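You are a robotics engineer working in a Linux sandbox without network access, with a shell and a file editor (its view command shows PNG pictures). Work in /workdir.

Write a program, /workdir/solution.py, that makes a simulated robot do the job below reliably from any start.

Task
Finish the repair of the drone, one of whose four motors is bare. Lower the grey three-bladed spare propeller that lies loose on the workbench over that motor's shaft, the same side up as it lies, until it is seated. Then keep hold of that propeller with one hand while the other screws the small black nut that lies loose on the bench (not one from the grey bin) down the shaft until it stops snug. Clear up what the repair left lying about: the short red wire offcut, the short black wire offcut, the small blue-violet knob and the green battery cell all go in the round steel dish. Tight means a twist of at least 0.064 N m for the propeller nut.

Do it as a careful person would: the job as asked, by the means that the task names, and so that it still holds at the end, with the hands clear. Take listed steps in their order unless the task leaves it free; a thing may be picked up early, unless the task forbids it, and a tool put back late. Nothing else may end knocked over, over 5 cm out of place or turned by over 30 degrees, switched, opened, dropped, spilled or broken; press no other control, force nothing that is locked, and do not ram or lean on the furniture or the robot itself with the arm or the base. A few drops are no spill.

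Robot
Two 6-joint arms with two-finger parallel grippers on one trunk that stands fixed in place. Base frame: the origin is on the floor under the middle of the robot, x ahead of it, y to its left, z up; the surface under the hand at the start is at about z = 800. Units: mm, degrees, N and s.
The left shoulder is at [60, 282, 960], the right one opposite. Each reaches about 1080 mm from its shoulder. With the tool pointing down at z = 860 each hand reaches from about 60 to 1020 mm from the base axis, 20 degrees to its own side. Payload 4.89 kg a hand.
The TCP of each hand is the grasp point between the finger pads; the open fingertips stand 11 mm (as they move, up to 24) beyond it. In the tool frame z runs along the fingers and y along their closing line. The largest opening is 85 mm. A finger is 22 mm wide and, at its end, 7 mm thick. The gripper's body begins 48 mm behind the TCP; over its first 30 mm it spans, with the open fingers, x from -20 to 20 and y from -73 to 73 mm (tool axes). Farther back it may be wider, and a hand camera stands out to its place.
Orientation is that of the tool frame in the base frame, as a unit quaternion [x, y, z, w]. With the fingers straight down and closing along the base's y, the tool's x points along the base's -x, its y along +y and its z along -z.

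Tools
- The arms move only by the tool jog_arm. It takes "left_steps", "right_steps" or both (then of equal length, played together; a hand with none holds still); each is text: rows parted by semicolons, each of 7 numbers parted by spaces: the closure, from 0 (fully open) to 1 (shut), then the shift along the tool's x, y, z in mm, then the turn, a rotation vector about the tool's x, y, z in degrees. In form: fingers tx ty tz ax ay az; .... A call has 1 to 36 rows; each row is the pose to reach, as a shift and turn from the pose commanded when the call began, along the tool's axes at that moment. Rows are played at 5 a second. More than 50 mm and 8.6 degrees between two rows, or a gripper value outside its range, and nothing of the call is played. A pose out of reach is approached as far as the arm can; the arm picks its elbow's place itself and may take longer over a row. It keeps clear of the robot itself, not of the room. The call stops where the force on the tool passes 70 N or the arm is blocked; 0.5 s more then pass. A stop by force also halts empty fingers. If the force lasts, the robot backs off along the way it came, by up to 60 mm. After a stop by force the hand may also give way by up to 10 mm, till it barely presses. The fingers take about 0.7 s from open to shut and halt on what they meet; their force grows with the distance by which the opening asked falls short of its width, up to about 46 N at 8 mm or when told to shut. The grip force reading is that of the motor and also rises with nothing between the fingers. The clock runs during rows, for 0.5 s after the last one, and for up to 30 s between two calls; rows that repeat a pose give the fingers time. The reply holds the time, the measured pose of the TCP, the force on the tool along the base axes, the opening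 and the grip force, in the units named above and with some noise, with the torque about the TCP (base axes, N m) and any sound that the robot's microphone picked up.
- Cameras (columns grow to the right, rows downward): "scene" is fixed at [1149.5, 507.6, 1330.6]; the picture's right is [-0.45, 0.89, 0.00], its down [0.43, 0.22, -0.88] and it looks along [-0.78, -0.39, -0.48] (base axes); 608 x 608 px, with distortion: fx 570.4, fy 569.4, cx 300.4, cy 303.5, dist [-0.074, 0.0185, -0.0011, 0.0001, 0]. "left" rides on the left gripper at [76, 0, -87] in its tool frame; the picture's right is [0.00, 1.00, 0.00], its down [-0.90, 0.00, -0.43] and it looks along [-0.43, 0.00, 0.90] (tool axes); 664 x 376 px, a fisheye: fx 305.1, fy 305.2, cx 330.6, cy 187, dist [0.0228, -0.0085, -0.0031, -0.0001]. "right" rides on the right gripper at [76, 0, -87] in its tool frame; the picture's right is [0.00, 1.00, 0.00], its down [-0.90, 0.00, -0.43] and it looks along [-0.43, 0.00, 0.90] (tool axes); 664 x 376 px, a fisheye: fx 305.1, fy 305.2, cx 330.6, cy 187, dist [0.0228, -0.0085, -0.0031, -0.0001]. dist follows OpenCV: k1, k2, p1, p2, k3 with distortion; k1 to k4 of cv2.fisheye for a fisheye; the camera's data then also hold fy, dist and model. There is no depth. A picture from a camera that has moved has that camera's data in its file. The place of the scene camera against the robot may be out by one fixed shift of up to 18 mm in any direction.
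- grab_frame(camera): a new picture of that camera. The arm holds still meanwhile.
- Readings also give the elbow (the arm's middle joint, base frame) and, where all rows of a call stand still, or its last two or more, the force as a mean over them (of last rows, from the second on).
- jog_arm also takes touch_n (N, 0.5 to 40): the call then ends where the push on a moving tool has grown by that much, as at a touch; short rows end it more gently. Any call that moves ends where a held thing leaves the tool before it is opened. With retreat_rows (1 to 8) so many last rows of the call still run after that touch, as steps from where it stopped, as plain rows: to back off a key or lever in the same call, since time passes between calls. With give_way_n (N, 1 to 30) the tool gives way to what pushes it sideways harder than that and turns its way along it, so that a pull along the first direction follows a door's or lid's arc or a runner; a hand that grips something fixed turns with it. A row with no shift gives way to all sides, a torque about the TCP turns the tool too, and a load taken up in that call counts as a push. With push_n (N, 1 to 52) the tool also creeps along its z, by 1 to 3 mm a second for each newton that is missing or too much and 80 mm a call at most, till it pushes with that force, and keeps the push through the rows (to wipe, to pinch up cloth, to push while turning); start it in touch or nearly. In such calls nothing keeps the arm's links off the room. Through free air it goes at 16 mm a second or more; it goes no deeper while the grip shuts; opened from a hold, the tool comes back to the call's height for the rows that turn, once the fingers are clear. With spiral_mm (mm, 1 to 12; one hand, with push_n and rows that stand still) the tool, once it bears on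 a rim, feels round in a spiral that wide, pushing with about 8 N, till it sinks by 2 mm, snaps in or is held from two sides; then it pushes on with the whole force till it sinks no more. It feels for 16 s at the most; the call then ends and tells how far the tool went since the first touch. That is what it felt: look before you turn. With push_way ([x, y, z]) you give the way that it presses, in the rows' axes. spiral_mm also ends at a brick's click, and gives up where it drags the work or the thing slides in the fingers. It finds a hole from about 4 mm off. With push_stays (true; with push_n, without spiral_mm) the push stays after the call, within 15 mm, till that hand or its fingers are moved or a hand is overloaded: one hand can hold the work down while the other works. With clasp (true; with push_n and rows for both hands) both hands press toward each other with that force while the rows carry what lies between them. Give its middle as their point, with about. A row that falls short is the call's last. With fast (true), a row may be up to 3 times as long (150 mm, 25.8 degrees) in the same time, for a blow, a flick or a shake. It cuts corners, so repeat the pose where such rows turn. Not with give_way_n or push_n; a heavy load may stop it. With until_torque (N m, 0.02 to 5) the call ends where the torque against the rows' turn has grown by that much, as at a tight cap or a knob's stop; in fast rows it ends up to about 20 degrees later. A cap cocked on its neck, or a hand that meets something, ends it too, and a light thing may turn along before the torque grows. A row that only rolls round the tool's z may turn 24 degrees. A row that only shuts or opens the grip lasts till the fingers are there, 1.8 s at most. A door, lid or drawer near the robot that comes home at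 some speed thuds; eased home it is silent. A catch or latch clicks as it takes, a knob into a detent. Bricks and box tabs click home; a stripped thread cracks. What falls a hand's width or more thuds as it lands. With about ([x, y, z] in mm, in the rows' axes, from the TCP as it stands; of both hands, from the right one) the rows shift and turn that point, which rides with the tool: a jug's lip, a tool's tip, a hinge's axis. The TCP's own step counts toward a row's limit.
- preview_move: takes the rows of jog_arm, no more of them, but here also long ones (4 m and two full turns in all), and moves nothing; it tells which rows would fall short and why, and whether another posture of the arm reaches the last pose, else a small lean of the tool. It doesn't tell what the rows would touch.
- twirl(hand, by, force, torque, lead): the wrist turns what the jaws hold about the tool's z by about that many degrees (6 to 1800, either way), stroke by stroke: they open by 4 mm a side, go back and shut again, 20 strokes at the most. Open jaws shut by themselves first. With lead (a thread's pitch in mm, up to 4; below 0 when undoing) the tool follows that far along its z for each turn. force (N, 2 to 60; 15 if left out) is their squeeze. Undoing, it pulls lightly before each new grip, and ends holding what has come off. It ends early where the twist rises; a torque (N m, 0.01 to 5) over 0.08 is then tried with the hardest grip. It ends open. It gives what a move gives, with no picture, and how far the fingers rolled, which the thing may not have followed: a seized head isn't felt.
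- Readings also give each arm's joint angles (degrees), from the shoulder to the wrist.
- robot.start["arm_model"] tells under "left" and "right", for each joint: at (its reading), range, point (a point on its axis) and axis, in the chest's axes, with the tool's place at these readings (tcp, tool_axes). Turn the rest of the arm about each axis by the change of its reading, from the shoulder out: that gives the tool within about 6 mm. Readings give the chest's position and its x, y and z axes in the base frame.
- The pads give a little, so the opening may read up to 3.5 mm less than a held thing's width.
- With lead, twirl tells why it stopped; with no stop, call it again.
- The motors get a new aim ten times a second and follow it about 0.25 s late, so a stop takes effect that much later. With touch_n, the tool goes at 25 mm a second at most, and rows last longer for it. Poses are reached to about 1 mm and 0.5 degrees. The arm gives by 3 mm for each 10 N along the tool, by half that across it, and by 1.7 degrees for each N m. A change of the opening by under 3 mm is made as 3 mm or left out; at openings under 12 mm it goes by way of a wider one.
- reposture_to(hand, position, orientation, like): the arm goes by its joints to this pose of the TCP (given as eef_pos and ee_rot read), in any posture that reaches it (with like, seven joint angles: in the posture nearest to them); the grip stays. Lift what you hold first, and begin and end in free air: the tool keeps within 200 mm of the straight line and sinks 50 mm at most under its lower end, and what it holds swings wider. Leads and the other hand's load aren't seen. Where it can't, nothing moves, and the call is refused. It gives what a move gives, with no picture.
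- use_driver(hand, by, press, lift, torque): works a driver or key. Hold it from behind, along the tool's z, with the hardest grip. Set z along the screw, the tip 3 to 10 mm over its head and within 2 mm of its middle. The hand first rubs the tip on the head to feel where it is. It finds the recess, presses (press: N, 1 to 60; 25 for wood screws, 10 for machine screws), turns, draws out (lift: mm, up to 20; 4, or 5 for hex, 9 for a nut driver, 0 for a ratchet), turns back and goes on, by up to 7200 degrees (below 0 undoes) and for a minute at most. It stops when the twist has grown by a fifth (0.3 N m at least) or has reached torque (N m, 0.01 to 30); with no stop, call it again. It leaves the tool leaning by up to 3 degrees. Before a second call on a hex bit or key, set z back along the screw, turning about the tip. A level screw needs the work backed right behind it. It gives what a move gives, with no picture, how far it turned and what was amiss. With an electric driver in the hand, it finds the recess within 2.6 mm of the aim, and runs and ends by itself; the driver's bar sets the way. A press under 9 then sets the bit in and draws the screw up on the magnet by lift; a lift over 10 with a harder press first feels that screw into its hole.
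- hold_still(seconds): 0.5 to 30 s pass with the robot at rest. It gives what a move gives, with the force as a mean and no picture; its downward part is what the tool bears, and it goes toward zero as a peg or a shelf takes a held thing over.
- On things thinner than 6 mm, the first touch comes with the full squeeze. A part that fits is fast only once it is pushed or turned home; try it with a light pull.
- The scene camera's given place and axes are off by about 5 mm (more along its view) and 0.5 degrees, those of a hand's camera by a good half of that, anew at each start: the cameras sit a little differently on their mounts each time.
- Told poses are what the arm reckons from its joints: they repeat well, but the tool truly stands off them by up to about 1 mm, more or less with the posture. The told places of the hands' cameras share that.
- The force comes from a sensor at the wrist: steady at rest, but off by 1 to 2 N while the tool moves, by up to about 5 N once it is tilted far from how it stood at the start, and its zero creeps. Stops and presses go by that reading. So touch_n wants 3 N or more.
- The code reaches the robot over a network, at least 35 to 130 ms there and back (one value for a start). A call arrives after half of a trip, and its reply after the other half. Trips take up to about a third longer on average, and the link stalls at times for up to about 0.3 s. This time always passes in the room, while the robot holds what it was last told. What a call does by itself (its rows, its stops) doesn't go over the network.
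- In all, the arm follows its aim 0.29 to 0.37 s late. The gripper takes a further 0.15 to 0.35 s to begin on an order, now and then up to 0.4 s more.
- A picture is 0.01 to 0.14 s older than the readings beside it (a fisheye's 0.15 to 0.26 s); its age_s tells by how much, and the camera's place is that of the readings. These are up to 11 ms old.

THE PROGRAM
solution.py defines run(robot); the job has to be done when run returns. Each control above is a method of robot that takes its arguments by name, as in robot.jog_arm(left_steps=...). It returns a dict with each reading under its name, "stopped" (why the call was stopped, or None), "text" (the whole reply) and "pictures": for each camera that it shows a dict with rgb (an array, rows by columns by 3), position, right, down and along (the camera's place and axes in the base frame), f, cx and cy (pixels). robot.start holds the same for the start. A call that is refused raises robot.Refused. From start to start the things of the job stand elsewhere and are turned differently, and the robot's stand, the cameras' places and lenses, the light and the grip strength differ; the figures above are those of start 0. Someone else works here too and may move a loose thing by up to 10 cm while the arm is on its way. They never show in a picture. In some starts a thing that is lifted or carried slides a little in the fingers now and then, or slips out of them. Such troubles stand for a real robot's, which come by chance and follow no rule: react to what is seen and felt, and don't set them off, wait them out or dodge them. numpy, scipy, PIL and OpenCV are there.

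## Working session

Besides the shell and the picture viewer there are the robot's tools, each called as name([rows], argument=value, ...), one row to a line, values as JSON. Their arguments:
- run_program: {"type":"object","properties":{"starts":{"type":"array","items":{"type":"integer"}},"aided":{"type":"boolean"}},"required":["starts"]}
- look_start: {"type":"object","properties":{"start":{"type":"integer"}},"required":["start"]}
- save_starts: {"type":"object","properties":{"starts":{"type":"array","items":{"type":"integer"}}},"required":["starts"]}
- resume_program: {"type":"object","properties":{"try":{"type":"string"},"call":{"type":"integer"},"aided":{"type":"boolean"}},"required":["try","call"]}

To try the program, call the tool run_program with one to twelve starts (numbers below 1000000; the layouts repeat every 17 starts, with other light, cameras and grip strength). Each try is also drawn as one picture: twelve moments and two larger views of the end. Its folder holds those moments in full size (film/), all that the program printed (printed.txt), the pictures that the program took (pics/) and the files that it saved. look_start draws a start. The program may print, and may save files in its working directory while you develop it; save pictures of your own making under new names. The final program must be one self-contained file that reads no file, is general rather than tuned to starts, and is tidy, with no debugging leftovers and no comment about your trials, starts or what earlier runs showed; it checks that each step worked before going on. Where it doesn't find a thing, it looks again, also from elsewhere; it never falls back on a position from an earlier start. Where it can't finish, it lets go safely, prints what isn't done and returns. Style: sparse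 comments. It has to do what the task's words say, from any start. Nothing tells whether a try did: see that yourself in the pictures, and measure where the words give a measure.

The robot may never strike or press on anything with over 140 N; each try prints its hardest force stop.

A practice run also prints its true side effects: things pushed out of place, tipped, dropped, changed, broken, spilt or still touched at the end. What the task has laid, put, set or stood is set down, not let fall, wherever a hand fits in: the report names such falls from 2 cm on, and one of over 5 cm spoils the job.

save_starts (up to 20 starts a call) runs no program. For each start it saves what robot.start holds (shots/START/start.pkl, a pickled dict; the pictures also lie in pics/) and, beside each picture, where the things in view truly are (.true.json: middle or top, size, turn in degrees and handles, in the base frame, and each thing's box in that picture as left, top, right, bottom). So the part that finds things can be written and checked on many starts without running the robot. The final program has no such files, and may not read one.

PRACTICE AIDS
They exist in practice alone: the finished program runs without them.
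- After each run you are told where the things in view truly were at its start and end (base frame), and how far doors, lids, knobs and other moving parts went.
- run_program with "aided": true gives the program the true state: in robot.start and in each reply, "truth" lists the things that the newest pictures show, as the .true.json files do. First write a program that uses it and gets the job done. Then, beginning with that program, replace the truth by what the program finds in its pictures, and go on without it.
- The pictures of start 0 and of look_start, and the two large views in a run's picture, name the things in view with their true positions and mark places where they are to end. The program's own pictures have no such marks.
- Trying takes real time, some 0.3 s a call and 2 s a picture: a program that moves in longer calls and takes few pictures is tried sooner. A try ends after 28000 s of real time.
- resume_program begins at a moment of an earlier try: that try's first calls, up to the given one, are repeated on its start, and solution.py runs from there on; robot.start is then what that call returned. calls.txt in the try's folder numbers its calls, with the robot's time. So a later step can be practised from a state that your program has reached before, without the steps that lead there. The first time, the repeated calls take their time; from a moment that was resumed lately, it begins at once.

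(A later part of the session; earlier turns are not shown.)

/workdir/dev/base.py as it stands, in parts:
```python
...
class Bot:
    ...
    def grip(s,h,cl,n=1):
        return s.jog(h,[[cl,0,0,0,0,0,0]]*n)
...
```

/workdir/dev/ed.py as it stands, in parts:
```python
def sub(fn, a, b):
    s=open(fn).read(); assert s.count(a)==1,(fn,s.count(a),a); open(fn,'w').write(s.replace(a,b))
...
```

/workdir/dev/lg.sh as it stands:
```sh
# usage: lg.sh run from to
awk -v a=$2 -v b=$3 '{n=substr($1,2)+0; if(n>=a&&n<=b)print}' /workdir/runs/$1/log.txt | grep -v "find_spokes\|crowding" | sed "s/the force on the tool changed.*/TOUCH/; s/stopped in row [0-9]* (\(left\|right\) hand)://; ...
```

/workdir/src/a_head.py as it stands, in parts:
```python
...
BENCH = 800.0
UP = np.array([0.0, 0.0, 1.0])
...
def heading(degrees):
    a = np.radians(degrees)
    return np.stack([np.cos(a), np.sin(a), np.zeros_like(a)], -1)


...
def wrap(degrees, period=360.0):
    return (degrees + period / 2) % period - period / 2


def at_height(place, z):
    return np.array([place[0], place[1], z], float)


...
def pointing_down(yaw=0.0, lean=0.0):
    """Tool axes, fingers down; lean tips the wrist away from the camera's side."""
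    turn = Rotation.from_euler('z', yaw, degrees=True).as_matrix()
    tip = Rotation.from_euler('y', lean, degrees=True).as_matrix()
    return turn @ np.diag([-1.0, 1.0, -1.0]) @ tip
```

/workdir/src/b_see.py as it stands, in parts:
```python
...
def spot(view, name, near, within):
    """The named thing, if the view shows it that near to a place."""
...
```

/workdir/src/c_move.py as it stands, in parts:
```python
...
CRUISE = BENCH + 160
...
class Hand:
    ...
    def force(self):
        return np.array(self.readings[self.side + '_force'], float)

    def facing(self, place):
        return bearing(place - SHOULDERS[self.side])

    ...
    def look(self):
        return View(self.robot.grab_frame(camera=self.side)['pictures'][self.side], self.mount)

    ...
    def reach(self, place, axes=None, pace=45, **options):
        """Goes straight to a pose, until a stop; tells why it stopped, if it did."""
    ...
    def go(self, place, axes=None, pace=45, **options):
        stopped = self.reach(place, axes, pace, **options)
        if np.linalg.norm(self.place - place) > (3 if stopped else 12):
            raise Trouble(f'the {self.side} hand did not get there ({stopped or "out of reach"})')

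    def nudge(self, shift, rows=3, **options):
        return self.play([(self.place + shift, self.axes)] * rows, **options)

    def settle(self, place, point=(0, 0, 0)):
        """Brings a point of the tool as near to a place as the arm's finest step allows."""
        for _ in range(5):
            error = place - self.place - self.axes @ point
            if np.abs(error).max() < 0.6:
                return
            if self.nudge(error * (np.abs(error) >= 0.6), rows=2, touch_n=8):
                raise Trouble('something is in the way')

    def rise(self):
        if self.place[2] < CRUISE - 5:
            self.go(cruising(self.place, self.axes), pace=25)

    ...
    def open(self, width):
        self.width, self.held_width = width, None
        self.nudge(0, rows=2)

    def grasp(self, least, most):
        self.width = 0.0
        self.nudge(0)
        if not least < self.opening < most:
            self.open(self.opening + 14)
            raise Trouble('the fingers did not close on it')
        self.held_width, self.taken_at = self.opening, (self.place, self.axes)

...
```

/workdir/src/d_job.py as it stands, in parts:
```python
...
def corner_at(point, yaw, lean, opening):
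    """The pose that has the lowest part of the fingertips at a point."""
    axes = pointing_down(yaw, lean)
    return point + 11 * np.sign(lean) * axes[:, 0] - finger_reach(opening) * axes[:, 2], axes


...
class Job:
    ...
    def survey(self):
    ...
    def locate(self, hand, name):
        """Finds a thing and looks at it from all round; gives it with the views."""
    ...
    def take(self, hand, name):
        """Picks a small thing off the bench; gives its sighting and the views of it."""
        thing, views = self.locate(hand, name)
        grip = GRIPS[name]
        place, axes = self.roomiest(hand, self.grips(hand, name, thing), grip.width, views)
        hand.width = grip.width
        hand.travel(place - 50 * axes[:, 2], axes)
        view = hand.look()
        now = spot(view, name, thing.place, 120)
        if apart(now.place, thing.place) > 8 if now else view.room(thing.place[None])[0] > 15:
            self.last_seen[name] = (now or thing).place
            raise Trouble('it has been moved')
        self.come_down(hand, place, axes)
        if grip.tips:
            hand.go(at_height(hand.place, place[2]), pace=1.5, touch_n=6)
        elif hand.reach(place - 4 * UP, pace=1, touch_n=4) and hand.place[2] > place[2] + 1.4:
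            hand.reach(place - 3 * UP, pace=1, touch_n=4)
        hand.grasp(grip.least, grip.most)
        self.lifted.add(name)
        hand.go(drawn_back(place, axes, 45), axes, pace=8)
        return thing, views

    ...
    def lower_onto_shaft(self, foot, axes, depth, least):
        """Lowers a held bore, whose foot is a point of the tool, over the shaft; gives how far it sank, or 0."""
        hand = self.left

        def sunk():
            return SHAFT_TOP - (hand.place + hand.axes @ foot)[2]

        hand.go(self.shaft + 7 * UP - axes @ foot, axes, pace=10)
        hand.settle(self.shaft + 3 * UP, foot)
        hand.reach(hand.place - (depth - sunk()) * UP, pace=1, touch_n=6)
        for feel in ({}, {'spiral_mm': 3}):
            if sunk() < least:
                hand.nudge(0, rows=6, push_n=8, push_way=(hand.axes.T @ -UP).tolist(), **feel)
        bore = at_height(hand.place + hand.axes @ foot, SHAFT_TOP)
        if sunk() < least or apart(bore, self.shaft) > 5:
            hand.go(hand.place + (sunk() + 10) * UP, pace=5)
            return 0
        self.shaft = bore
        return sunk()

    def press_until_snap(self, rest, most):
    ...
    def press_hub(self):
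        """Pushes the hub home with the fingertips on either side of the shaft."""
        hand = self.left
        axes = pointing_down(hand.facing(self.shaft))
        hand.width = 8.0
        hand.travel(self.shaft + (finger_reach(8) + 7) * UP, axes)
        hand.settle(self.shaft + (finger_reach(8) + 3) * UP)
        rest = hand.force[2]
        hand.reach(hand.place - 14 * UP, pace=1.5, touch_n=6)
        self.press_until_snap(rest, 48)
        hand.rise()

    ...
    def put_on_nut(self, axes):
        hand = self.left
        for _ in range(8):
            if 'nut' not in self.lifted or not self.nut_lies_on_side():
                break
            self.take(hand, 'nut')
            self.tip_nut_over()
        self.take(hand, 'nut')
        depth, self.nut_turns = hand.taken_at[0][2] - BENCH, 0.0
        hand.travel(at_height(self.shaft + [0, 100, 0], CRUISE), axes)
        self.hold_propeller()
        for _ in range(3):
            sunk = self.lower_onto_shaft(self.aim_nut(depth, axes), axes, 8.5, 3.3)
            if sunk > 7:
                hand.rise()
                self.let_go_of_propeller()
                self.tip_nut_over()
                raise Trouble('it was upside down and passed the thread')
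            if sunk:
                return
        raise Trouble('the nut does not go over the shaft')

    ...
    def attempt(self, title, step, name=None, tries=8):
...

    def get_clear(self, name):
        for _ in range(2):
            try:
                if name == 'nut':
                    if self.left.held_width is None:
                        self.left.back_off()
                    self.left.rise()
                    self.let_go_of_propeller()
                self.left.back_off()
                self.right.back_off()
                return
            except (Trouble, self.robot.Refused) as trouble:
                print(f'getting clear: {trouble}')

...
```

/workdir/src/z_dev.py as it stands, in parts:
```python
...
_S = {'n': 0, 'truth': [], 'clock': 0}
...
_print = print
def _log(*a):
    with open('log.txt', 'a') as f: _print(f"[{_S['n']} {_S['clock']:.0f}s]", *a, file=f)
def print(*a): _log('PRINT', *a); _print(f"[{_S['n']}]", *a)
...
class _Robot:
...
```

```bash
cd /workdir; cat > dev/wg.py <<'E'
import re,glob,sys
rows=[]
for f in sorted(glob.glob('runs/0[23]*/log.txt')):
    L=open(f).read().split('\n')
    for i,l in enumerate(L):
        if re.search(r'agreed \((red|black) wire',l):
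            pose=None; prev=None
            for j in range(i+1,min(i+30,len(L))):
                m=L[j]
                if 'roomiest' in m and pose is None: pose=re.search(r'([\d.]+)\s*\],yaw(-?\d+)/lean(-?\d+)',m).groups()
                g=re.search(r'r (\{.*\})? ?\[([-\d.]+), ([-\d.]+), ([-\d.]+)\] F \[([-\d.]+), ([-\d.]+), ([-\d.]+)\] op ([\d.]+)',m)
                if g:
                    v=[float(x) for x in g.groups()[1:]]
                    if prev and prev[6]>15 and v[6]<12 and v[2]<840:
                        rows.append((f[5:-8],pose[2],round(prev[2]-float(pose[0]),1),prev[5],round(v[2]-prev[2],1),v[5],v[6],'STOP' if 'passed' in m else ''))
                        break
                    prev=v
for r in rows:
    if len(sys.argv)>1 or r[4]>0.5 or r[6]<4 or r[7]: print(*r)
import numpy as np
a=np.array([r[1:7] for r in rows],float); print(len(a)); 
for lean in (0,15,-15,30,-30):
    b=a[a[:,0]==lean]
    if len(b): print(lean,len(b),np.percentile(b[:,1],[0,10,50,90,100]),np.percentile(b[:,2],[0,50,100]),np.percentile(b[:,3],[0,10,50,90,100]),np.percentile(b[:,4],[0,50,90,100]))
E
python3 dev/wg.py
```

```text
029_start18 15 -0.4 0.6 2.8 5.6 0.0 
030_start101 0 -0.3 0.4 3.6 0.0 4.6 STOP
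030_start109 -30 -0.5 0.4 0.0 0.4 3.9 
64
0 54 [-1.1  -0.67 -0.4  -0.1   0.5 ] [-0.6  0.5  1.7] [0.  0.1 0.1 0.2 3.6] [-0.7  0.5  0.9  1.5]
15 6 [-1.1  -0.8  -0.35  0.1   0.4 ] [0.3  0.85 1.6 ] [0.1 0.1 0.1 1.5 2.8] [0.3  0.7  3.55 5.6 ]
-15 3 [-0.5  -0.48 -0.4  -0.4  -0.4 ] [-0.5 -0.2  1.4] [0.2  0.2  0.2  0.28 0.3 ] [-0.4  -0.1   1.58  2.  ]
-30 1 [-0.5 -0.5 -0.5 -0.5 -0.5] [0.4 0.4 0.4] [0. 0. 0. 0. 0.] [0.4 0.4 0.4 0.4]
```

```bash
cd /workdir; cat src/build.sh; ls dev; cat > dev/e20.py <<'E'

def run(robot):
    R = _Robot(robot); job = Job(R); hand = job.right
    rng = np.random.default_rng(int(abs(robot.start['right_eef_pos'][0] * 10)))
    job.survey(); job.shaft = np.array([750., 30, 880]); job.dish = job.locate(hand, 'dish')[0].place
    thing, views = job.locate(hand, 'red wire')
    home = thing.place.copy()
    out = open('trials.txt', 'w')
    for n in range(110):
        if _t.time() - _T0 > 2400: break
        try:
            way = ['plain', 'push3', 'push8', 'step'][n % 4]
            lean = rng.choice([0, 0, 15, -15])
            yaw = hand.facing(thing.place) + wrap(thing.angle - hand.facing(thing.place), 180) + rng.uniform(-8, 8)
            off = rng.uniform(0, 3) * np.sign((home - thing.place) @ heading(yaw + 90) + 1e-6)
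            shift = rng.choice([-13, 13])
            aim = at_height(thing.place, BENCH) + shift * heading(thing.angle) + off * heading(yaw + 90)
            place, axes = corner_at(aim + 4 * np.sign(lean) * heading(yaw), yaw, lean, 2.5)
            hand.width = 22
            hand.go(place + 30 * UP, axes, pace=25)
            hand.go(place + 3.5 * UP, axes, pace=8)
            if hand.reach(place - 4 * UP, pace=1, touch_n=4) and hand.place[2] > place[2] + 1.4:
                hand.reach(place - 3 * UP, pace=1, touch_n=4)
            p0 = hand.place
            if way == 'step':
                hand.width = 12.0; hand.nudge(0, rows=2)
            hand.width = 0.0
            opt = {'push_n': int(way[4:]), 'push_way': (hand.axes.T @ -UP).tolist()} if way.startswith('push') else {}
            st = hand.nudge(0, **opt)
            import re
            spike = re.search(r'limit at (\d+)', st or '')
            p1, f1, op = hand.place, hand.force, hand.opening
            hand.go(p0 + 8 * UP, pace=4)
            op2 = hand.opening
            hand.go(p0 + 0.5 * UP, pace=4)
            _print(way, lean, round(off, 1), round(p0[2] - place[2], 1), round(p1[2] - p0[2], 1), round(f1[2], 1), op, op2, spike.group(1) if spike else 0, file=out, flush=True)
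            hand.open(22)
            hand.width = 60
            hand.go(at_height(thing.place, BENCH + 110), pointing_down(yaw), pace=30)
            now = spot(hand.look(), 'red wire', thing.place, 60)
            thing = now or job.locate(hand, 'red wire')[0]
        except Trouble as t:
            _print('trouble', t, file=out, flush=True)
            hand.open(40); hand.rise(); thing = job.locate(hand, 'red wire')[0]
_T0 = _t.time()
E
sh src/build.sh dev/e20.py
```

```text
cd /workdir
if [ "$1" = final ]; then cat src/a_head.py src/b_see.py src/c_move.py src/d_job.py > solution.py
else cat src/a_head.py src/b_see.py src/c_move.py src/d_job.py src/z_dev.py $1 > solution.py; fi
python3 -c "import solution" && rm -rf __pycache__
base.py
cam.py
crop.py
det.py
e1.py
e10.py
e11.py
e12.py
e13.py
e14.py
e15.py
e16.py
e17.py
e18.py
e19.py
e2.py
e3.py
e4.py
e5.py
e6.py
e7.py
e8.py
e9.py
ed.py
lab.py
last.sh
lg.sh
m1.py
m2.py
m3.py
m4.py
m5.py
mont.py
s1.py
s2.py
s3.py
s4.py
s5.py
sheet.py
sheet2.py
sol.py
sol_old.py
sum.sh
t1.py
t2.py
t3.py
t4.py
t5.py
t6.py
t7.py
wg.py
x.py
zoom.py
```

run_program(starts=[101,18,107], aided=true)

```text
start 101: the program ran to its end; ended at 1485 s after 977 calls; force stops 0; side effects: none; picture: runs/031_start101/film.png
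truly, at the start (base frame, mm): drone motor middle [752.0, 77.0, 859.0], turned to 0.0 degrees (shut 0.0, open 360.0); clockwise spare propeller middle [467.0, 433.0, 805.0], turned -83.0 degrees; lithium cell middle [410.0, -88.0, 809.0], turned -166.0 degrees; steel parts dish middle [444.0, -211.0, 815.0], turned 95.0 degrees; control knob middle [532.0, -61.0, 810.0], turned 159.0 degrees; wire offcut middle [470.0, 26.0, 802.0], turned 161.0 degrees; wire offcut middle [580.0, 9.0, 802.0], turned 168.0 degrees; deep kit box catch middle [635.0, -254.0, 854.0], turned to 90.0 degrees (shut 0.0, open 90.0); deep kit box catch middle [601.0, -335.0, 854.0], turned to 90.0 degrees (shut 0.0, open 90.0); propeller nut middle [701.0, -110.0, 879.0], turned 180.0 degrees; servo plug middle [616.0, -338.0, 857.0], turned 167.0 degrees; anticlockwise propeller middle [692.0, -97.0, 873.0], turned 180.0 degrees; pitch stick middle [688.0, 364.0, 861.0], turned to 0.0 degrees (shut -28.0, open 28.0); joystick module middle [662.0, -294.0, 851.0], turned 67.0 degrees; thumb stick middle [675.0, -300.0, 851.0], turned to -0.0 degrees (shut -25.0, open 25.0); drone motor middle [701.0, -110.0, 859.0], turned to -0.0 degrees (shut 0.0, open 360.0)
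truly, at the end (base frame, mm): drone motor middle [752.0, 77.0, 859.0], turned to 0.0 degrees (shut 0.0, open 360.0); clockwise spare propeller middle [467.0, 433.0, 805.0], turned -83.0 degrees; lithium cell middle [410.0, -88.0, 809.0], turned -166.0 degrees; steel parts dish middle [444.0, -211.0, 815.0], turned 95.0 degrees; control knob middle [532.0, -61.0, 810.0], turned 159.0 degrees; wire offcut middle [509.0, 34.0, 802.0], turned -153.0 degrees; wire offcut middle [580.0, 9.0, 802.0], turned 168.0 degrees; propeller nut middle [570.0, 50.0, 803.0], turned 180.0 degrees; masking tape middle [490.0, 220.0, 812.0], turned 180.0 degrees; propeller nut middle [701.0, -110.0, 879.0], turned 180.0 degrees; anticlockwise propeller middle [692.0, -97.0, 873.0], turned 180.0 degrees; drone motor middle [701.0, -110.0, 859.0], turned to -0.0 degrees (shut 0.0, open 360.0); test probe middle [706.0, 165.0, 805.0], turned 177.0 degrees; glass fuse middle [596.0, 300.0, 802.0], turned -90.0 degrees; test probe middle [716.0, 221.0, 805.0], turned 174.0 degrees; deep kit box catch middle [635.0, -254.0, 854.0], turned to 90.0 degrees (shut 0.0, open 90.0)
truly, parts that move: drone motor turns from 0 (shut) to 360 (open) degrees: 0 at the start, 0 to 0 on the way, 0 at the end; deep kit box catch turns from 0 (shut) to 90 (open) degrees: 90 at the start, 90 to 90 on the way, 90 at the end; deep kit box catch turns from 0 (shut) to 90 (open) degrees: 90 at the start, 90 to 90 on the way, 90 at the end; pitch stick turns from -28 (shut) to 28 (open) degrees: 0 at the start, 0 to 0 on the way, 0 at the end; thumb stick turns from -25 (shut) to 25 (open) degrees: -0 at the start, -0 to -0 on the way, -0 at the end; drone motor turns from 0 (shut) to 360 (open) degrees: -0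 at the start, -0 to -0 on the way, -0 at the end; drone motor turns from 0 (shut) to 360 (open) degrees: 0 at the start, 0 to 0 on the way, 0 at the end; voltage knob turns from 0 (shut) to 270 (open) degrees: 0 at the start, 0 to 0 on the way, 0 at the end

start 18: the program ran to its end; ended at 1455 s after 950 calls; force stops 0; side effects: none; picture: runs/031_start18/film.png
truly, at the start (base frame, mm): drone motor middle [802.0, 77.0, 859.0], turned to 0.0 degrees (shut 0.0, open 360.0); clockwise spare propeller middle [517.0, 402.0, 805.0], turned -157.0 degrees; lithium cell middle [494.0, -18.0, 809.0], turned -81.0 degrees; steel parts dish middle [538.0, -263.0, 815.0], turned -100.0 degrees; control knob middle [600.0, -68.0, 810.0], turned 84.0 degrees; wire offcut middle [565.0, 54.0, 802.0], turned -4.0 degrees; wire offcut middle [704.0, -142.0, 802.0], turned -95.0 degrees; deep kit box catch middle [651.0, -335.0, 854.0], turned to 90.0 degrees (shut 0.0, open 90.0); servo plug middle [666.0, -338.0, 857.0], turned 167.0 degrees; deep kit box catch middle [685.0, -254.0, 854.0], turned to 90.0 degrees (shut 0.0, open 90.0); joystick module middle [712.0, -294.0, 851.0], turned 67.0 degrees; thumb stick middle [725.0, -300.0, 851.0], turned to -0.0 degrees (shut -25.0, open 25.0); servo lead middle [713.0, -386.0, 863.0]; buzzer middle [756.0, -286.0, 846.0], turned 170.0 degrees; servo horn middle [737.0, -391.0, 866.0], turned to -0.0 degrees (shut -90.0, open 90.0); sensor board middle [731.0, -239.0, 833.0], turned -113.0 degrees
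truly, at the end (base frame, mm): drone motor middle [802.0, 77.0, 859.0], turned to 0.0 degrees (shut 0.0, open 360.0); clockwise spare propeller middle [517.0, 402.0, 805.0], turned -157.0 degrees; lithium cell middle [494.0, -18.0, 809.0], turned -81.0 degrees; steel parts dish middle [538.0, -263.0, 815.0], turned -100.0 degrees; control knob middle [600.0, -68.0, 810.0], turned 84.0 degrees; wire offcut middle [525.0, 75.0, 802.0], turned -172.0 degrees; wire offcut middle [704.0, -142.0, 802.0], turned -95.0 degrees; propeller nut middle [620.0, 50.0, 803.0], turned 180.0 degrees; masking tape middle [540.0, 220.0, 812.0], turned 180.0 degrees; glass fuse middle [646.0, 300.0, 802.0], turned -90.0 degrees; test probe middle [756.0, 165.0, 805.0], turned 177.0 degrees; propeller nut middle [751.0, -110.0, 879.0], turned 180.0 degrees; anticlockwise propeller middle [742.0, -97.0, 873.0], turned 180.0 degrees; drone motor middle [751.0, -110.0, 859.0], turned to -0.0 degrees (shut 0.0, open 360.0); test probe middle [766.0, 221.0, 805.0], turned 174.0 degrees; pitch stick middle [738.0, 364.0, 861.0], turned to 0.0 degrees (shut -28.0, open 28.0)
truly, parts that move: drone motor turns from 0 (shut) to 360 (open) degrees: 0 at the start, 0 to 0 on the way, 0 at the end; deep kit box catch turns from 0 (shut) to 90 (open) degrees: 90 at the start, 90 to 90 on the way, 90 at the end; deep kit box catch turns from 0 (shut) to 90 (open) degrees: 90 at the start, 90 to 90 on the way, 90 at the end; thumb stick turns from -25 (shut) to 25 (open) degrees: -0 at the start, -0 to -0 on the way, -0 at the end; servo horn turns from -90 (shut) to 90 (open) degrees: -0 at the start, -0 to -0 on the way, -0 at the end; voltage knob turns from 0 (shut) to 270 (open) degrees: 0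 at the start, 0 to 0 on the way, 0 at the end; supply power button slides from 0 (shut) to 3 (open) mm: -0 at the start, -0 to -0 on the way, -0 at the end; pitch stick turns from -28 (shut) to 28 (open) degrees: 0 at the start, 0 to 0 on the way, 0 at the end

start 107: the program ran to its end; ended at 1453 s after 956 calls; force stops 0; side effects: none; picture: runs/031_start107/film.png
truly, at the start (base frame, mm): drone motor middle [702.0, 77.0, 859.0], turned to 0.0 degrees (shut 0.0, open 360.0); clockwise spare propeller middle [421.0, 389.0, 805.0], turned 169.0 degrees; lithium cell middle [302.0, -89.0, 809.0], turned -28.0 degrees; steel parts dish middle [382.0, -226.0, 815.0], turned -53.0 degrees; control knob middle [407.0, 14.0, 810.0], turned -27.0 degrees; wire offcut middle [492.0, 31.0, 802.0], turned -81.0 degrees; wire offcut middle [568.0, -61.0, 802.0], turned -134.0 degrees; deep kit box catch middle [585.0, -254.0, 854.0], turned to 90.0 degrees (shut 0.0, open 90.0); propeller nut middle [651.0, -110.0, 879.0], turned 180.0 degrees; anticlockwise propeller middle [642.0, -97.0, 873.0], turned 180.0 degrees; joystick module middle [612.0, -294.0, 851.0], turned 67.0 degrees; deep kit box catch middle [551.0, -335.0, 854.0], turned to 90.0 degrees (shut 0.0, open 90.0); servo plug middle [566.0, -338.0, 857.0], turned 167.0 degrees; thumb stick middle [625.0, -300.0, 851.0], turned to -0.0 degrees (shut -25.0, open 25.0); drone motor middle [651.0, -110.0, 859.0], turned to -0.0 degrees (shut 0.0, open 360.0); sensor board middle [631.0, -239.0, 833.0], turned -113.0 degrees
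truly, at the end (base frame, mm): drone motor middle [702.0, 77.0, 859.0], turned to 0.0 degrees (shut 0.0, open 360.0); clockwise spare propeller middle [421.0, 389.0, 805.0], turned 169.0 degrees; lithium cell middle [302.0, -89.0, 809.0], turned -28.0 degrees; steel parts dish middle [382.0, -226.0, 815.0], turned -53.0 degrees; control knob middle [407.0, 14.0, 810.0], turned -27.0 degrees; wire offcut middle [521.0, 19.0, 804.0], turned -70.0 degrees; wire offcut middle [568.0, -61.0, 802.0], turned -134.0 degrees; propeller nut middle [516.0, 96.0, 803.0], turned -109.0 degrees; propeller nut middle [651.0, -110.0, 879.0], turned 180.0 degrees; anticlockwise propeller middle [642.0, -97.0, 873.0], turned 180.0 degrees; drone motor middle [651.0, -110.0, 859.0], turned to -0.0 degrees (shut 0.0, open 360.0); test probe middle [656.0, 165.0, 805.0], turned 177.0 degrees; masking tape middle [440.0, 220.0, 812.0], turned 180.0 degrees; test probe middle [666.0, 221.0, 805.0], turned 174.0 degrees; drone battery plug middle [761.0, -117.0, 897.0], turned 166.0 degrees; drone power socket middle [761.0, -117.0, 885.0], turned 166.0 degrees
truly, parts that move: drone motor turns from 0 (shut) to 360 (open) degrees: 0 at the start, 0 to 0 on the way, 0 at the end; deep kit box catch turns from 0 (shut) to 90 (open) degrees: 90 at the start, 90 to 90 on the way, 90 at the end; deep kit box catch turns from 0 (shut) to 90 (open) degrees: 90 at the start, 90 to 90 on the way, 90 at the end; thumb stick turns from -25 (shut) to 25 (open) degrees: -0 at the start, -0 to -0 on the way, -0 at the end; drone motor turns from 0 (shut) to 360 (open) degrees: -0 at the start, -0 to -0 on the way, -0 at the end; drone motor turns from 0 (shut) to 360 (open) degrees: 0 at the start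, 0 to 0 on the way, 0 at the end; deep kit box catch turns from 0 (shut) to 90 (open) degrees: 90 at the start, 90 to 90 on the way, 90 at the end; supply power button slides from 0 (shut) to 3 (open) mm: -0 at the start, -0 to -0 on the way, -0 at the end
```

```bash
cd /workdir; cat runs/031_start*/trials.txt | awk '{n[$1]++; if($5>0.6||$7<3.5||$8<3.5) bad[$1]++; f[$1]+=$6; dz[$1]+=$5} END{for(k in n) print k,n[k],bad[k]+0,f[k]/n[k],dz[k]/n[k]}'; grep -h "" runs/031_start*/trials.txt | awk '$1=="trouble"||$5>0.6||$7<3.5||$8<3.5' | head -30; head -12 runs/031_start101/trials.txt
```

```text
step 72 6 0.0402778 0.343056
plain 76 8 0.542105 0.278947
push3 74 2 2.81622 0.201351
trouble 2 2 0 0
push8 73 1 7.51781 0.173973
step 15 -0.9 -0.3 0.9 2.2 4.2 4.2 0
plain 15 2.9 -0.3 3.9 1.1 0.0 0.0 0
trouble the right hand did not get there (stopped in row 3 (right hand): the held thing left the tool; the commanded pose is now the measured one)
plain -15 1.9 -0.3 0.9 1.7 4.2 4.2 0
step -15 1.6 -0.5 0.9 0.4 4.6 4.6 0
plain -15 2.1 -0.3 0.7 1.4 4.2 4.2 0
push3 -15 -1.8 -0.2 1.0 2.8 3.8 3.8 0
plain 0 2.1 6.8 0.0 0.0 0.0 0.0 0
step 0 0.6 6.7 0.0 0.2 0.0 0.0 0
plain -15 0.6 1.7 1.9 3.9 0.0 0.0 0
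plain -15 1.7 -0.1 0.7 1.4 4.5 4.5 0
push3 -15 2.5 -0.3 3.6 2.8 0.0 0.0 0
trouble the right hand did not get there (stopped in row 3 (right hand): the held thing left the tool; the commanded pose is now the measured one)
plain -15 1.5 -0.5 1.1 3.2 4.0 4.0 0
plain -15 -2.1 -0.4 0.8 2.5 4.5 4.5 0
push8 -15 1.7 -0.4 0.8 7.1 4.0 4.0 0
step -15 2.6 -0.4 4.0 1.9 0.0 0.0 0
step 15 -2.4 -0.5 0.8 0.4 4.5 4.5 0
step -15 -1.8 -0.5 1.3 2.2 4.0 0.0 0
plain -15 2.9 -0.3 0.4 1.7 4.6 4.6 0
push3 0 -1.5 -0.2 0.1 3.0 4.6 4.6 0
push8 15 -1.7 -0.4 0.1 7.7 4.6 4.6 0
step 0 -0.1 -0.4 0.3 0.1 4.6 4.6 0
plain 15 -0.3 -0.2 0.5 0.8 4.6 4.6 0
push3 0 -3.0 -0.3 0.1 3.1 4.6 4.6 0
push8 0 -2.8 -0.4 0.0 6.8 4.6 4.6 0
step 0 -2.8 -0.2 0.2 -0.5 4.6 4.6 0
plain -15 -0.6 -0.2 0.1 0.4 4.6 4.6 0
push3 0 -1.7 -0.1 -0.2 4.8 4.6 4.6 0
push8 0 -0.4 -0.3 0.2 7.1 4.6 4.6 0
step 0 -0.3 -0.3 0.2 0.1 4.6 4.6 0
```

```bash
cd /workdir; n=$(grep "lower_onto_shaft () -> 2.9" runs/028_start16/log.txt | cut -c2-5 | awk '{print $1+0}'); sh dev/lg.sh 028_start16 $((n-6)) $((n+16)) 220; echo; sh dev/lg.sh 029_start10 106 121 200; echo; sh dev/lg.sh 030_start109 112 130 220
```

```text
[919 1347s] TRUTH [('propeller', 769, 77, 873, 66.0, 0), ('eller nut', 754, 76, 929, 27.0, 95)]
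[919 1347s] find_shaft_top () -> S([752.59  78.64 884.5 ] a0 s0.50)
[919 1347s] nut_in_fingers () -> (-2.70,0.63)
[919 1347s] aim_nut () -> [-2.7  0.  25.6]
[920 1349s]   l  [751.4, 81.7, 917.0] F [0.5, -0.1, -0.4] op 10.5
[921 1350s]   l  [750.9, 80.8, 913.4] F [0.7, 0.0, -0.3] op 10.5
[922 1353s]   l t6 [751.2, 80.5, 908.9] F [0.9, -0.1, 1.3] op 10.5  TOUCH
[923 1355s]   l {'push_n': 8} [751.7, 80.2, 908.5] F [1.1, -1.1, 7.5] op 10.5
[924 1364s]   l {'push_n': 8, 'spiral_mm': 3} [757.1, 88.2, 907.2] F [-1.3, 1.3, 6.3] op 10.5 the left tool went since the first touch: [5.6, 8.0, -1.2]
[924 1364s] lower_onto_shaft () -> 2.90
[925 1366s]   l  [757.2, 88.2, 907.8] F [-0.3, 0.2, 2.1] op 16.1
[926 1367s]   l  [758.3, 86.8, 907.7] F [-2.9, 4.7, 10.4] op 16.4
[927 1368s]   l  [758.7, 86.4, 907.6] F [-4.0, 5.6, 13.0] op 16.4
[928 1370s]   l  [758.5, 86.4, 907.5] F [-4.4, 5.1, 16.4] op 16.4
[929 1371s]   l  [758.5, 86.3, 907.4] F [-6.5, 7.2, 18.9] op 16.4
[930 1372s]   l  [758.3, 86.2, 907.4] F [-7.3, 7.4, 20.6] op 16.7
[931 1375s]   l twirl [756.2, 87.2, 906.0] F [0.5, -0.1, -0.7] op 0.0 fingers rolled: 0.0 strokes: 0 stopped: the jaws are shut, and hold nothing
[931 1375s] PRINT nut: the jaws are shut, and hold nothing
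[933 1378s]   r  [687.5, 45.3, 873.5] F [0.4, 3.0, -1.2] op 40.0
[938 1386s] TRUTH [('propeller', 768, 77, 873, 66.0, 0), ('eller nut', 766, 81, 870, -22.0, 180)]

[107 170s] TRUTH [('propeller', 768, 27, 873, 67.0, 0), ('eller nut', 752, 27, 927, -152.0, 0)]
[107 170s] find_shaft_top () -> S([751.64  27.16 884.5 ] a0 s0.51)
[107 170s] nut_in_fingers () -> (-0.90,0.90)
[107 170s] aim_nut () -> [-0.9  0.  26.3]
[108 172s]   l  [750.7, 27.6, 917.6] F [0.7, -0.3, 0.0] op 9.3
[109 173s]   l t8 [751.4, 28.1, 914.1] F [0.5, -0.1, 0.2] op 9.3
[110 176s]   l t6 [751.7, 27.5, 907.4] F [0.0, -0.1, -0.5] op 9.3  TOUCH
[110 176s] lower_onto_shaft () -> 3.40
[111 177s]   l  [751.7, 27.7, 908.9] F [0.2, 0.0, -0.8] op 15.6
[112 178s]   l t8 [750.8, 26.9, 906.5] F [0.8, -0.2, -0.4] op 15.6
[113 179s]   l t8 [752.1, 26.7, 905.9] F [0.4, 0.6, -0.2] op 15.6
[114 244s]   l twirl [751.4, 27.3, 904.5] F [0.3, 0.1, -0.7] op 14.7 fingers rolled: 1010.0 strokes: 7
[115 245s]   l t8 [751.8, 26.6, 904.3] F [0.7, 0.3, -1.1] op 14.7
[116 306s]   l twirl [751.9, 27.6, 903.8] F [0.6, -0.1, -0.7] op 14.7 fingers rolled: 900.0 strokes: 6
[117 307s]   l t8 [752.4, 26.6, 901.5] F [0.3, -0.1, -0.8] op 14.7
[118 308s]   l t8 [752.4, 26.5, 902.9] F [0.4, 0.2, -0.8] op 14.7
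[119 309s]   l t8 [752.4, 26.6, 901.7] F [0.3, 0.0, -0.4] op 14.7
[120 346s]   l twirl [752.0, 26.7, 901.6] F [0.2, 0.1, -1.0] op 14.7 fingers rolled: 329.0 strokes: 4 stopped: the twist at the wrist rose to the torque asked for

[112 182s]   r  [735.7, 1.1, 873.5] F [-0.6, 0.3, 1.2] op 40.3
[113 184s]   r  [735.7, 1.0, 873.5] F [-0.4, 0.2, 1.5] op 15.7
[116 186s] TRUTH [('propeller', 793, 15, 873, -57.0, 0), ('eller nut', 802, 29, 928, 119.0, 1)]
[116 186s] find_shaft_top () -> S([802.2   28.58 884.5 ] a0 s0.50)
[116 186s] nut_in_fingers () -> (-0.10,0.57)
[116 186s] aim_nut () -> [-0.1  0.  26.2]
[117 188s]   l  [802.2, 28.1, 917.6] F [0.0, 0.4, 0.8] op 8.1
[118 189s]   l t8 [802.2, 29.0, 913.3] F [-0.5, 0.7, 1.1] op 8.1
[119 192s]   l t6 [802.6, 28.3, 906.4] F [-0.1, 0.0, 1.0] op 8.1  TOUCH
[119 192s] lower_onto_shaft () -> 4.30
[120 193s]   l  [802.6, 28.3, 906.4] F [-0.1, 0.4, 0.8] op 16.0
[121 256s]   l twirl [801.9, 28.2, 904.5] F [0.0, 0.2, 1.1] op 14.0 fingers rolled: 1010.0 strokes: 7
[122 258s]   l t8 [802.8, 28.0, 904.5] F [-0.1, 0.5, 0.6] op 17.1
[123 319s]   l twirl [802.7, 28.1, 902.7] F [0.0, 0.2, 0.3] op 14.0 fingers rolled: 900.0 strokes: 6
[124 383s]   l twirl [802.6, 28.5, 902.0] F [-0.6, 0.2, 0.4] op 14.0 fingers rolled: 399.0 strokes: 8
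[125 395s]   l twirl [802.5, 28.6, 902.0] F [-0.2, 0.1, 0.6] op 14.3 fingers rolled: 1.0 strokes: 2 stopped: the twist at the wrist rose to the torque asked for
[127 398s]   r  [735.7, 1.0, 873.5] F [-0.8, -0.1, 0.9] op 40.0
[129 403s] attempt (screw down the nut,nut) -> True
```

```bash
cd /workdir; for a in "100 309" "101 272" "106 258" "105 244"; do set -- $a; echo "== $1"; sh dev/lg.sh 030_start$1 $(($2-18)) $(($2+12)) 170 | grep -v "find_dish\|op 8[45]\." | sed 's/stops so far.*//'; done
```

```text
== 100
[294 635s] TRUTH [('trol knob', 418, -349, 824, -105.0, 0)]
[294 635s] lies_in_dish (knob) -> True
[294 635s] attempt (put the knob in the dish,knob) -> True
[304 646s] agreed (cell) -> S([ 319.44 -147.65  809.  ] a86 s3.00)
[305 646s] roomiest () -> ([ 319.44 -147.65  827.67],yaw86/lean0)
[308 653s]   r  [319.6, -147.6, 877.1] F [0.2, 0.2, 0.6] op 32.7
[309 653s] TRUTH [('hium cell', 342, -84, 809, -4.0, 76)]
[309 653s] PRINT put the cell in the dish: it has been moved
[320 666s] agreed (cell) -> S([341.13 -84.7  809.  ] a86 s3.00)
[321 666s] roomiest () -> ([341.13 -84.7  827.67],yaw86/lean0)
== 101
[257 545s] TRUTH [('trol knob', 416, -212, 824, 118.0, 0)]
[257 545s] lies_in_dish (knob) -> True
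[257 545s] attempt (put the knob in the dish,knob) -> True
[267 556s] agreed (cell) -> S([410.87 -88.4  809.  ] a-76 s3.00)
[268 556s] roomiest () -> ([410.87 -88.4  827.67],yaw104/lean0)
[269 560s]   r  [410.7, -80.0, 959.5] F [0.0, 0.8, -0.4] op 33.1 
[270 561s]   r  [410.9, -88.5, 959.7] F [-0.7, 0.0, -0.4] op 33.1 
[271 563s]   r  [410.7, -88.3, 878.0] F [0.0, -0.5, 0.1] op 33.1 
[272 563s] TRUTH [('hium cell', 495, -120, 809, 68.0, 107)]
[272 563s] PRINT put the cell in the dish: it has been moved
[273 565s]   r  [410.5, -88.3, 960.4] F [-0.4, -0.7, -0.9] op 33.1 
[276 568s] TRUTH [('hium cell', 500, -122, 809, 68.0, 97)]
[283 576s] agreed (cell) -> S([ 501.27 -122.3   809.  ] a-23 s3.00)
[284 576s] roomiest () -> ([ 499.33 -121.49  829.94],yaw-23/lean-20)
== 106
[240 552s]   r  [352.7, -344.1, 842.0] F [-0.2, 0.3, 0.5] op 28.0
[244 555s] TRUTH [('trol knob', 352, -344, 824, -155.0, 0)]
[244 555s] lies_in_dish (knob) -> True
[244 555s] attempt (put the knob in the dish,knob) -> True
[254 567s] agreed (cell) -> S([325.09 -94.77 809.  ] a73 s3.00)
[255 567s] roomiest () -> ([325.09 -94.77 827.67],yaw73/lean0)
[257 574s]   r  [325.3, -94.0, 877.5] F [-0.4, 0.6, 0.8] op 33.6
[258 574s] TRUTH [('hium cell', 315, -184, 809, -18.0, 77)]
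[258 574s] PRINT put the cell in the dish: it has been moved
[262 578s] TRUTH [('hium cell', 315, -188, 809, -18.0, 79)]
[269 587s] agreed (cell) -> S([ 315.81 -188.72  809.  ] a73 s3.00)
[270 587s] roomiest () -> ([ 315.81 -188.72  827.67],yaw73/lean0)
== 105
[233 512s] agreed (cell) -> S([ 431.56 -119.65  809.  ] a75 s3.00)
[234 512s] roomiest () -> ([ 431.56 -119.65  827.67],yaw75/lean0)
[237 519s]   r  [431.3, -119.5, 877.8] F [-0.3, -0.1, 0.5] op 32.8
[239 522s]   r t8 [431.9, -119.5, 836.3] F [0.4, -0.1, 0.6] op 32.8
[240 523s]   r t8 [430.9, -119.7, 831.0] F [0.3, 0.4, 1.1] op 32.8
[241 524s]   r t8 [432.1, -120.2, 831.2] F [0.3, 0.3, 0.3] op 32.8
[242 526s]   r t6 [432.2, -120.3, 826.9] F [-0.2, 0.3, 0.0] op 32.8
[243 528s]   r  [432.2, -120.3, 826.9] F [-0.2, 0.3, 0.1] op 0.0
[244 530s]   r  [432.2, -120.3, 826.9] F [-0.1, 0.5, 0.1] op 14.0
[244 530s] PRINT put the cell in the dish: the fingers did not close on it
[248 533s] TRUTH [('hium cell', 476, -47, 809, 163.0, 28)]
[255 542s] agreed (cell) -> S([473.6  -46.54 809.  ] a73 s3.00)
[256 542s] roomiest () -> ([473.6  -46.54 827.67],yaw73/lean0)
```

```bash
cd /workdir; grep -H "left the tool" runs/0[123]*/log.txt | grep -v "031_" | sed 's/runs\///; s/\/log.txt//; s/stopped in row/row/; s/: the held thing.*//' | cut -c1-150; grep -H "PRINT" runs/02[4-9]*/log.txt runs/030*/log.txt | grep -v "real \|028_" | sed 's/runs\///; s/\/log.txt//' | cut -c1-130
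```

```text
021_start16:[169 719s]   l  [750.6, 77.8, 907.5] F [0.8, -0.2, 0.2] op 0.0 row 2 (left hand)
021_start16:[235 823s]   l  [750.3, 77.5, 907.6] F [1.2, 0.2, 0.9] op 0.0 row 2 (left hand)
021_start4:[134 413s]   r  [492.9, -213.3, 871.2] F [-0.7, -0.3, -0.8] op 0.0 heard: thud row 8 (right hand)
021_start4:[155 449s]   r  [463.7, -263.9, 871.6] F [-0.7, 0.1, -0.9] op 0.0 row 7 (right hand)
021_start4:[248 606s]   r  [420.5, -205.3, 874.3] F [-0.9, -0.2, -0.6] op 0.0 row 7 (right hand)
021_start9:[161 507s]   r  [426.1, -290.0, 871.9] F [1.0, 0.4, 0.0] op 0.0 row 15 (right hand)
021_start9:[227 622s]   r  [427.9, -217.1, 875.5] F [0.3, 0.9, -0.5] op 0.0 row 8 (right hand)
027_start4:[177 300s]   l  [438.8, 243.0, 860.8] F [0.0, -2.4, 0.1] op 0.0 row 5 (left hand)
028_start9:[232 315s]   l  [516.1, 20.0, 869.0] F [0.1, -0.2, 0.5] op 0.0 row 6 (left hand)
030_start100:[101 165s]   l  [520.6, -0.1, 871.3] F [-0.5, 0.5, 0.2] op 0.0 row 7 (left hand)
030_start100:[160 272s]   l  [698.9, 30.8, 964.6] F [-0.3, -0.1, -4.7] op 8.1 row 3 (right hand)
030_start100:[160 272s] PRINT screw down the nut: the left hand did not get there (row 3 (right hand)
030_start100:[162 274s]   r  [635.6, -1.7, 874.5] F [-1.5, 0.3, 0.8] op 39.9 row 1 (left hand)
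030_start100:[162 274s] PRINT getting clear: the right hand did not get there (row 1 (left hand)
029_start18:[196 463s] PRINT put the black wire in the dish: the fingers did not close on it
030_start100:[101 165s] PRINT screw down the nut: it slipped out of the fingers
030_start100:[160 272s] PRINT screw down the nut: the left hand did not get there (stopped in row 3 (right hand): the held thing l
030_start100:[162 274s] PRINT getting clear: the right hand did not get there (stopped in row 1 (left hand): the held thing left t
030_start100:[166 282s] PRINT getting clear: it slipped out of the fingers
030_start100:[309 653s] PRINT put the cell in the dish: it has been moved
030_start101:[159 410s] PRINT put the red wire in the dish: it slipped out of the fingers
030_start101:[272 563s] PRINT put the cell in the dish: it has been moved
030_start105:[244 530s] PRINT put the cell in the dish: the fingers did not close on it
030_start106:[258 574s] PRINT put the cell in the dish: it has been moved
```

```bash
cd /workdir; cat dev/ed.py; cat > /tmp/p.py <<'E'
import sys; sys.path.insert(0,'dev')
from ed import *
sub(C, """    def settle(self""", """    def press(self, force, rows, **options):
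        return self.nudge(0, rows, push_n=force, push_way=(self.axes.T @ -UP).tolist(), **options)

    def settle(self""")
sub(C, """    def grasp(self, least, most):
        self.width = 0.0
        self.nudge(0)
""", """    def grasp(self, least, most, pressing=False):
        self.width = 0.0
        if pressing:
            self.press(8, rows=3)
        else:
            self.nudge(0)
""")
sub(D, "hand.grasp(grip.least, grip.most)", "hand.grasp(grip.least, grip.most, pressing=not grip.tips)")
sub(D, """        hand.reach(hand.place - (depth - sunk()) * UP, pace=1, touch_n=6)
""", """        rest = hand.force[2]
        hand.reach(hand.place - (depth - sunk()) * UP, pace=1, touch_n=6)
""")
sub(D, "hand.nudge(0, rows=6, push_n=8, push_way=(hand.axes.T @ -UP).tolist(), **feel)", "hand.press(8, rows=6, **feel)")
sub(D, """            hand.go(hand.place + (sunk() + 10) * UP, pace=5)
            return 0
        self.shaft = bore
        return sunk()
""", """            hand.nudge(6 * UP)
            caught = hand.force[2] < rest - 4
            if not caught:
                hand.go(hand.place + (sunk() + 10) * UP, pace=5)
                return 0
            hand.nudge(-4 * UP)
        self.shaft = bore
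        return max(sunk(), least)
""")
sub(D, "axes, 8.5, 3.3)", "axes, 8.5, 2.6)")
sub(D, """    def get_clear(self, name):
        for _ in range(2):""", """    def get_clear(self, name):
        for _ in range(3):""")
E
python3 /tmp/p.py
cat > dev/e21.py <<'E'

def run(robot):
    R = _Robot(robot); job = Job(R); hand = job.left
    job.survey()
    plan = [0, 1, 2, 0, 1, 3]
    play = Hand.play
    state = {'armed': False}
    take = Job.take_propeller
    def tk(self):
        hub = take(self)
        if plan:
            k = plan.pop(0)
            if k == 1: hand.go(hand.place + 15 * UP, pace=10)
            if k == 2: hand.go(hand.place + [20, -20, 25], pace=10)
            if k == 3: hand.go(at_height(hand.place, CRUISE), pace=20)
            _log('DROP', k)
            hand.width = 18; held = hand.held_width; hand.held_width = None; hand.nudge(0, rows=2); hand.width = 0; hand.held_width = held; hand.nudge(0)
        return hub
    Job.take_propeller = tk
    job.attempt('fit the propeller', job.fit_propeller, 'propeller')
    print('real', 'clock', _S['clock'])
E
sh src/build.sh dev/e21.py
```

```text
def sub(fn, a, b):
    s=open(fn).read(); assert s.count(a)==1,(fn,s.count(a),a); open(fn,'w').write(s.replace(a,b))
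def between(fn, a, b, new):
    s=open(fn).read(); i=s.index(a); j=s.index(b,i); open(fn,'w').write(s[:i]+new+s[j:])
A,B,C,D,Z=['/workdir/src/'+n+'.py' for n in('a_head','b_see','c_move','d_job','z_dev')]
```

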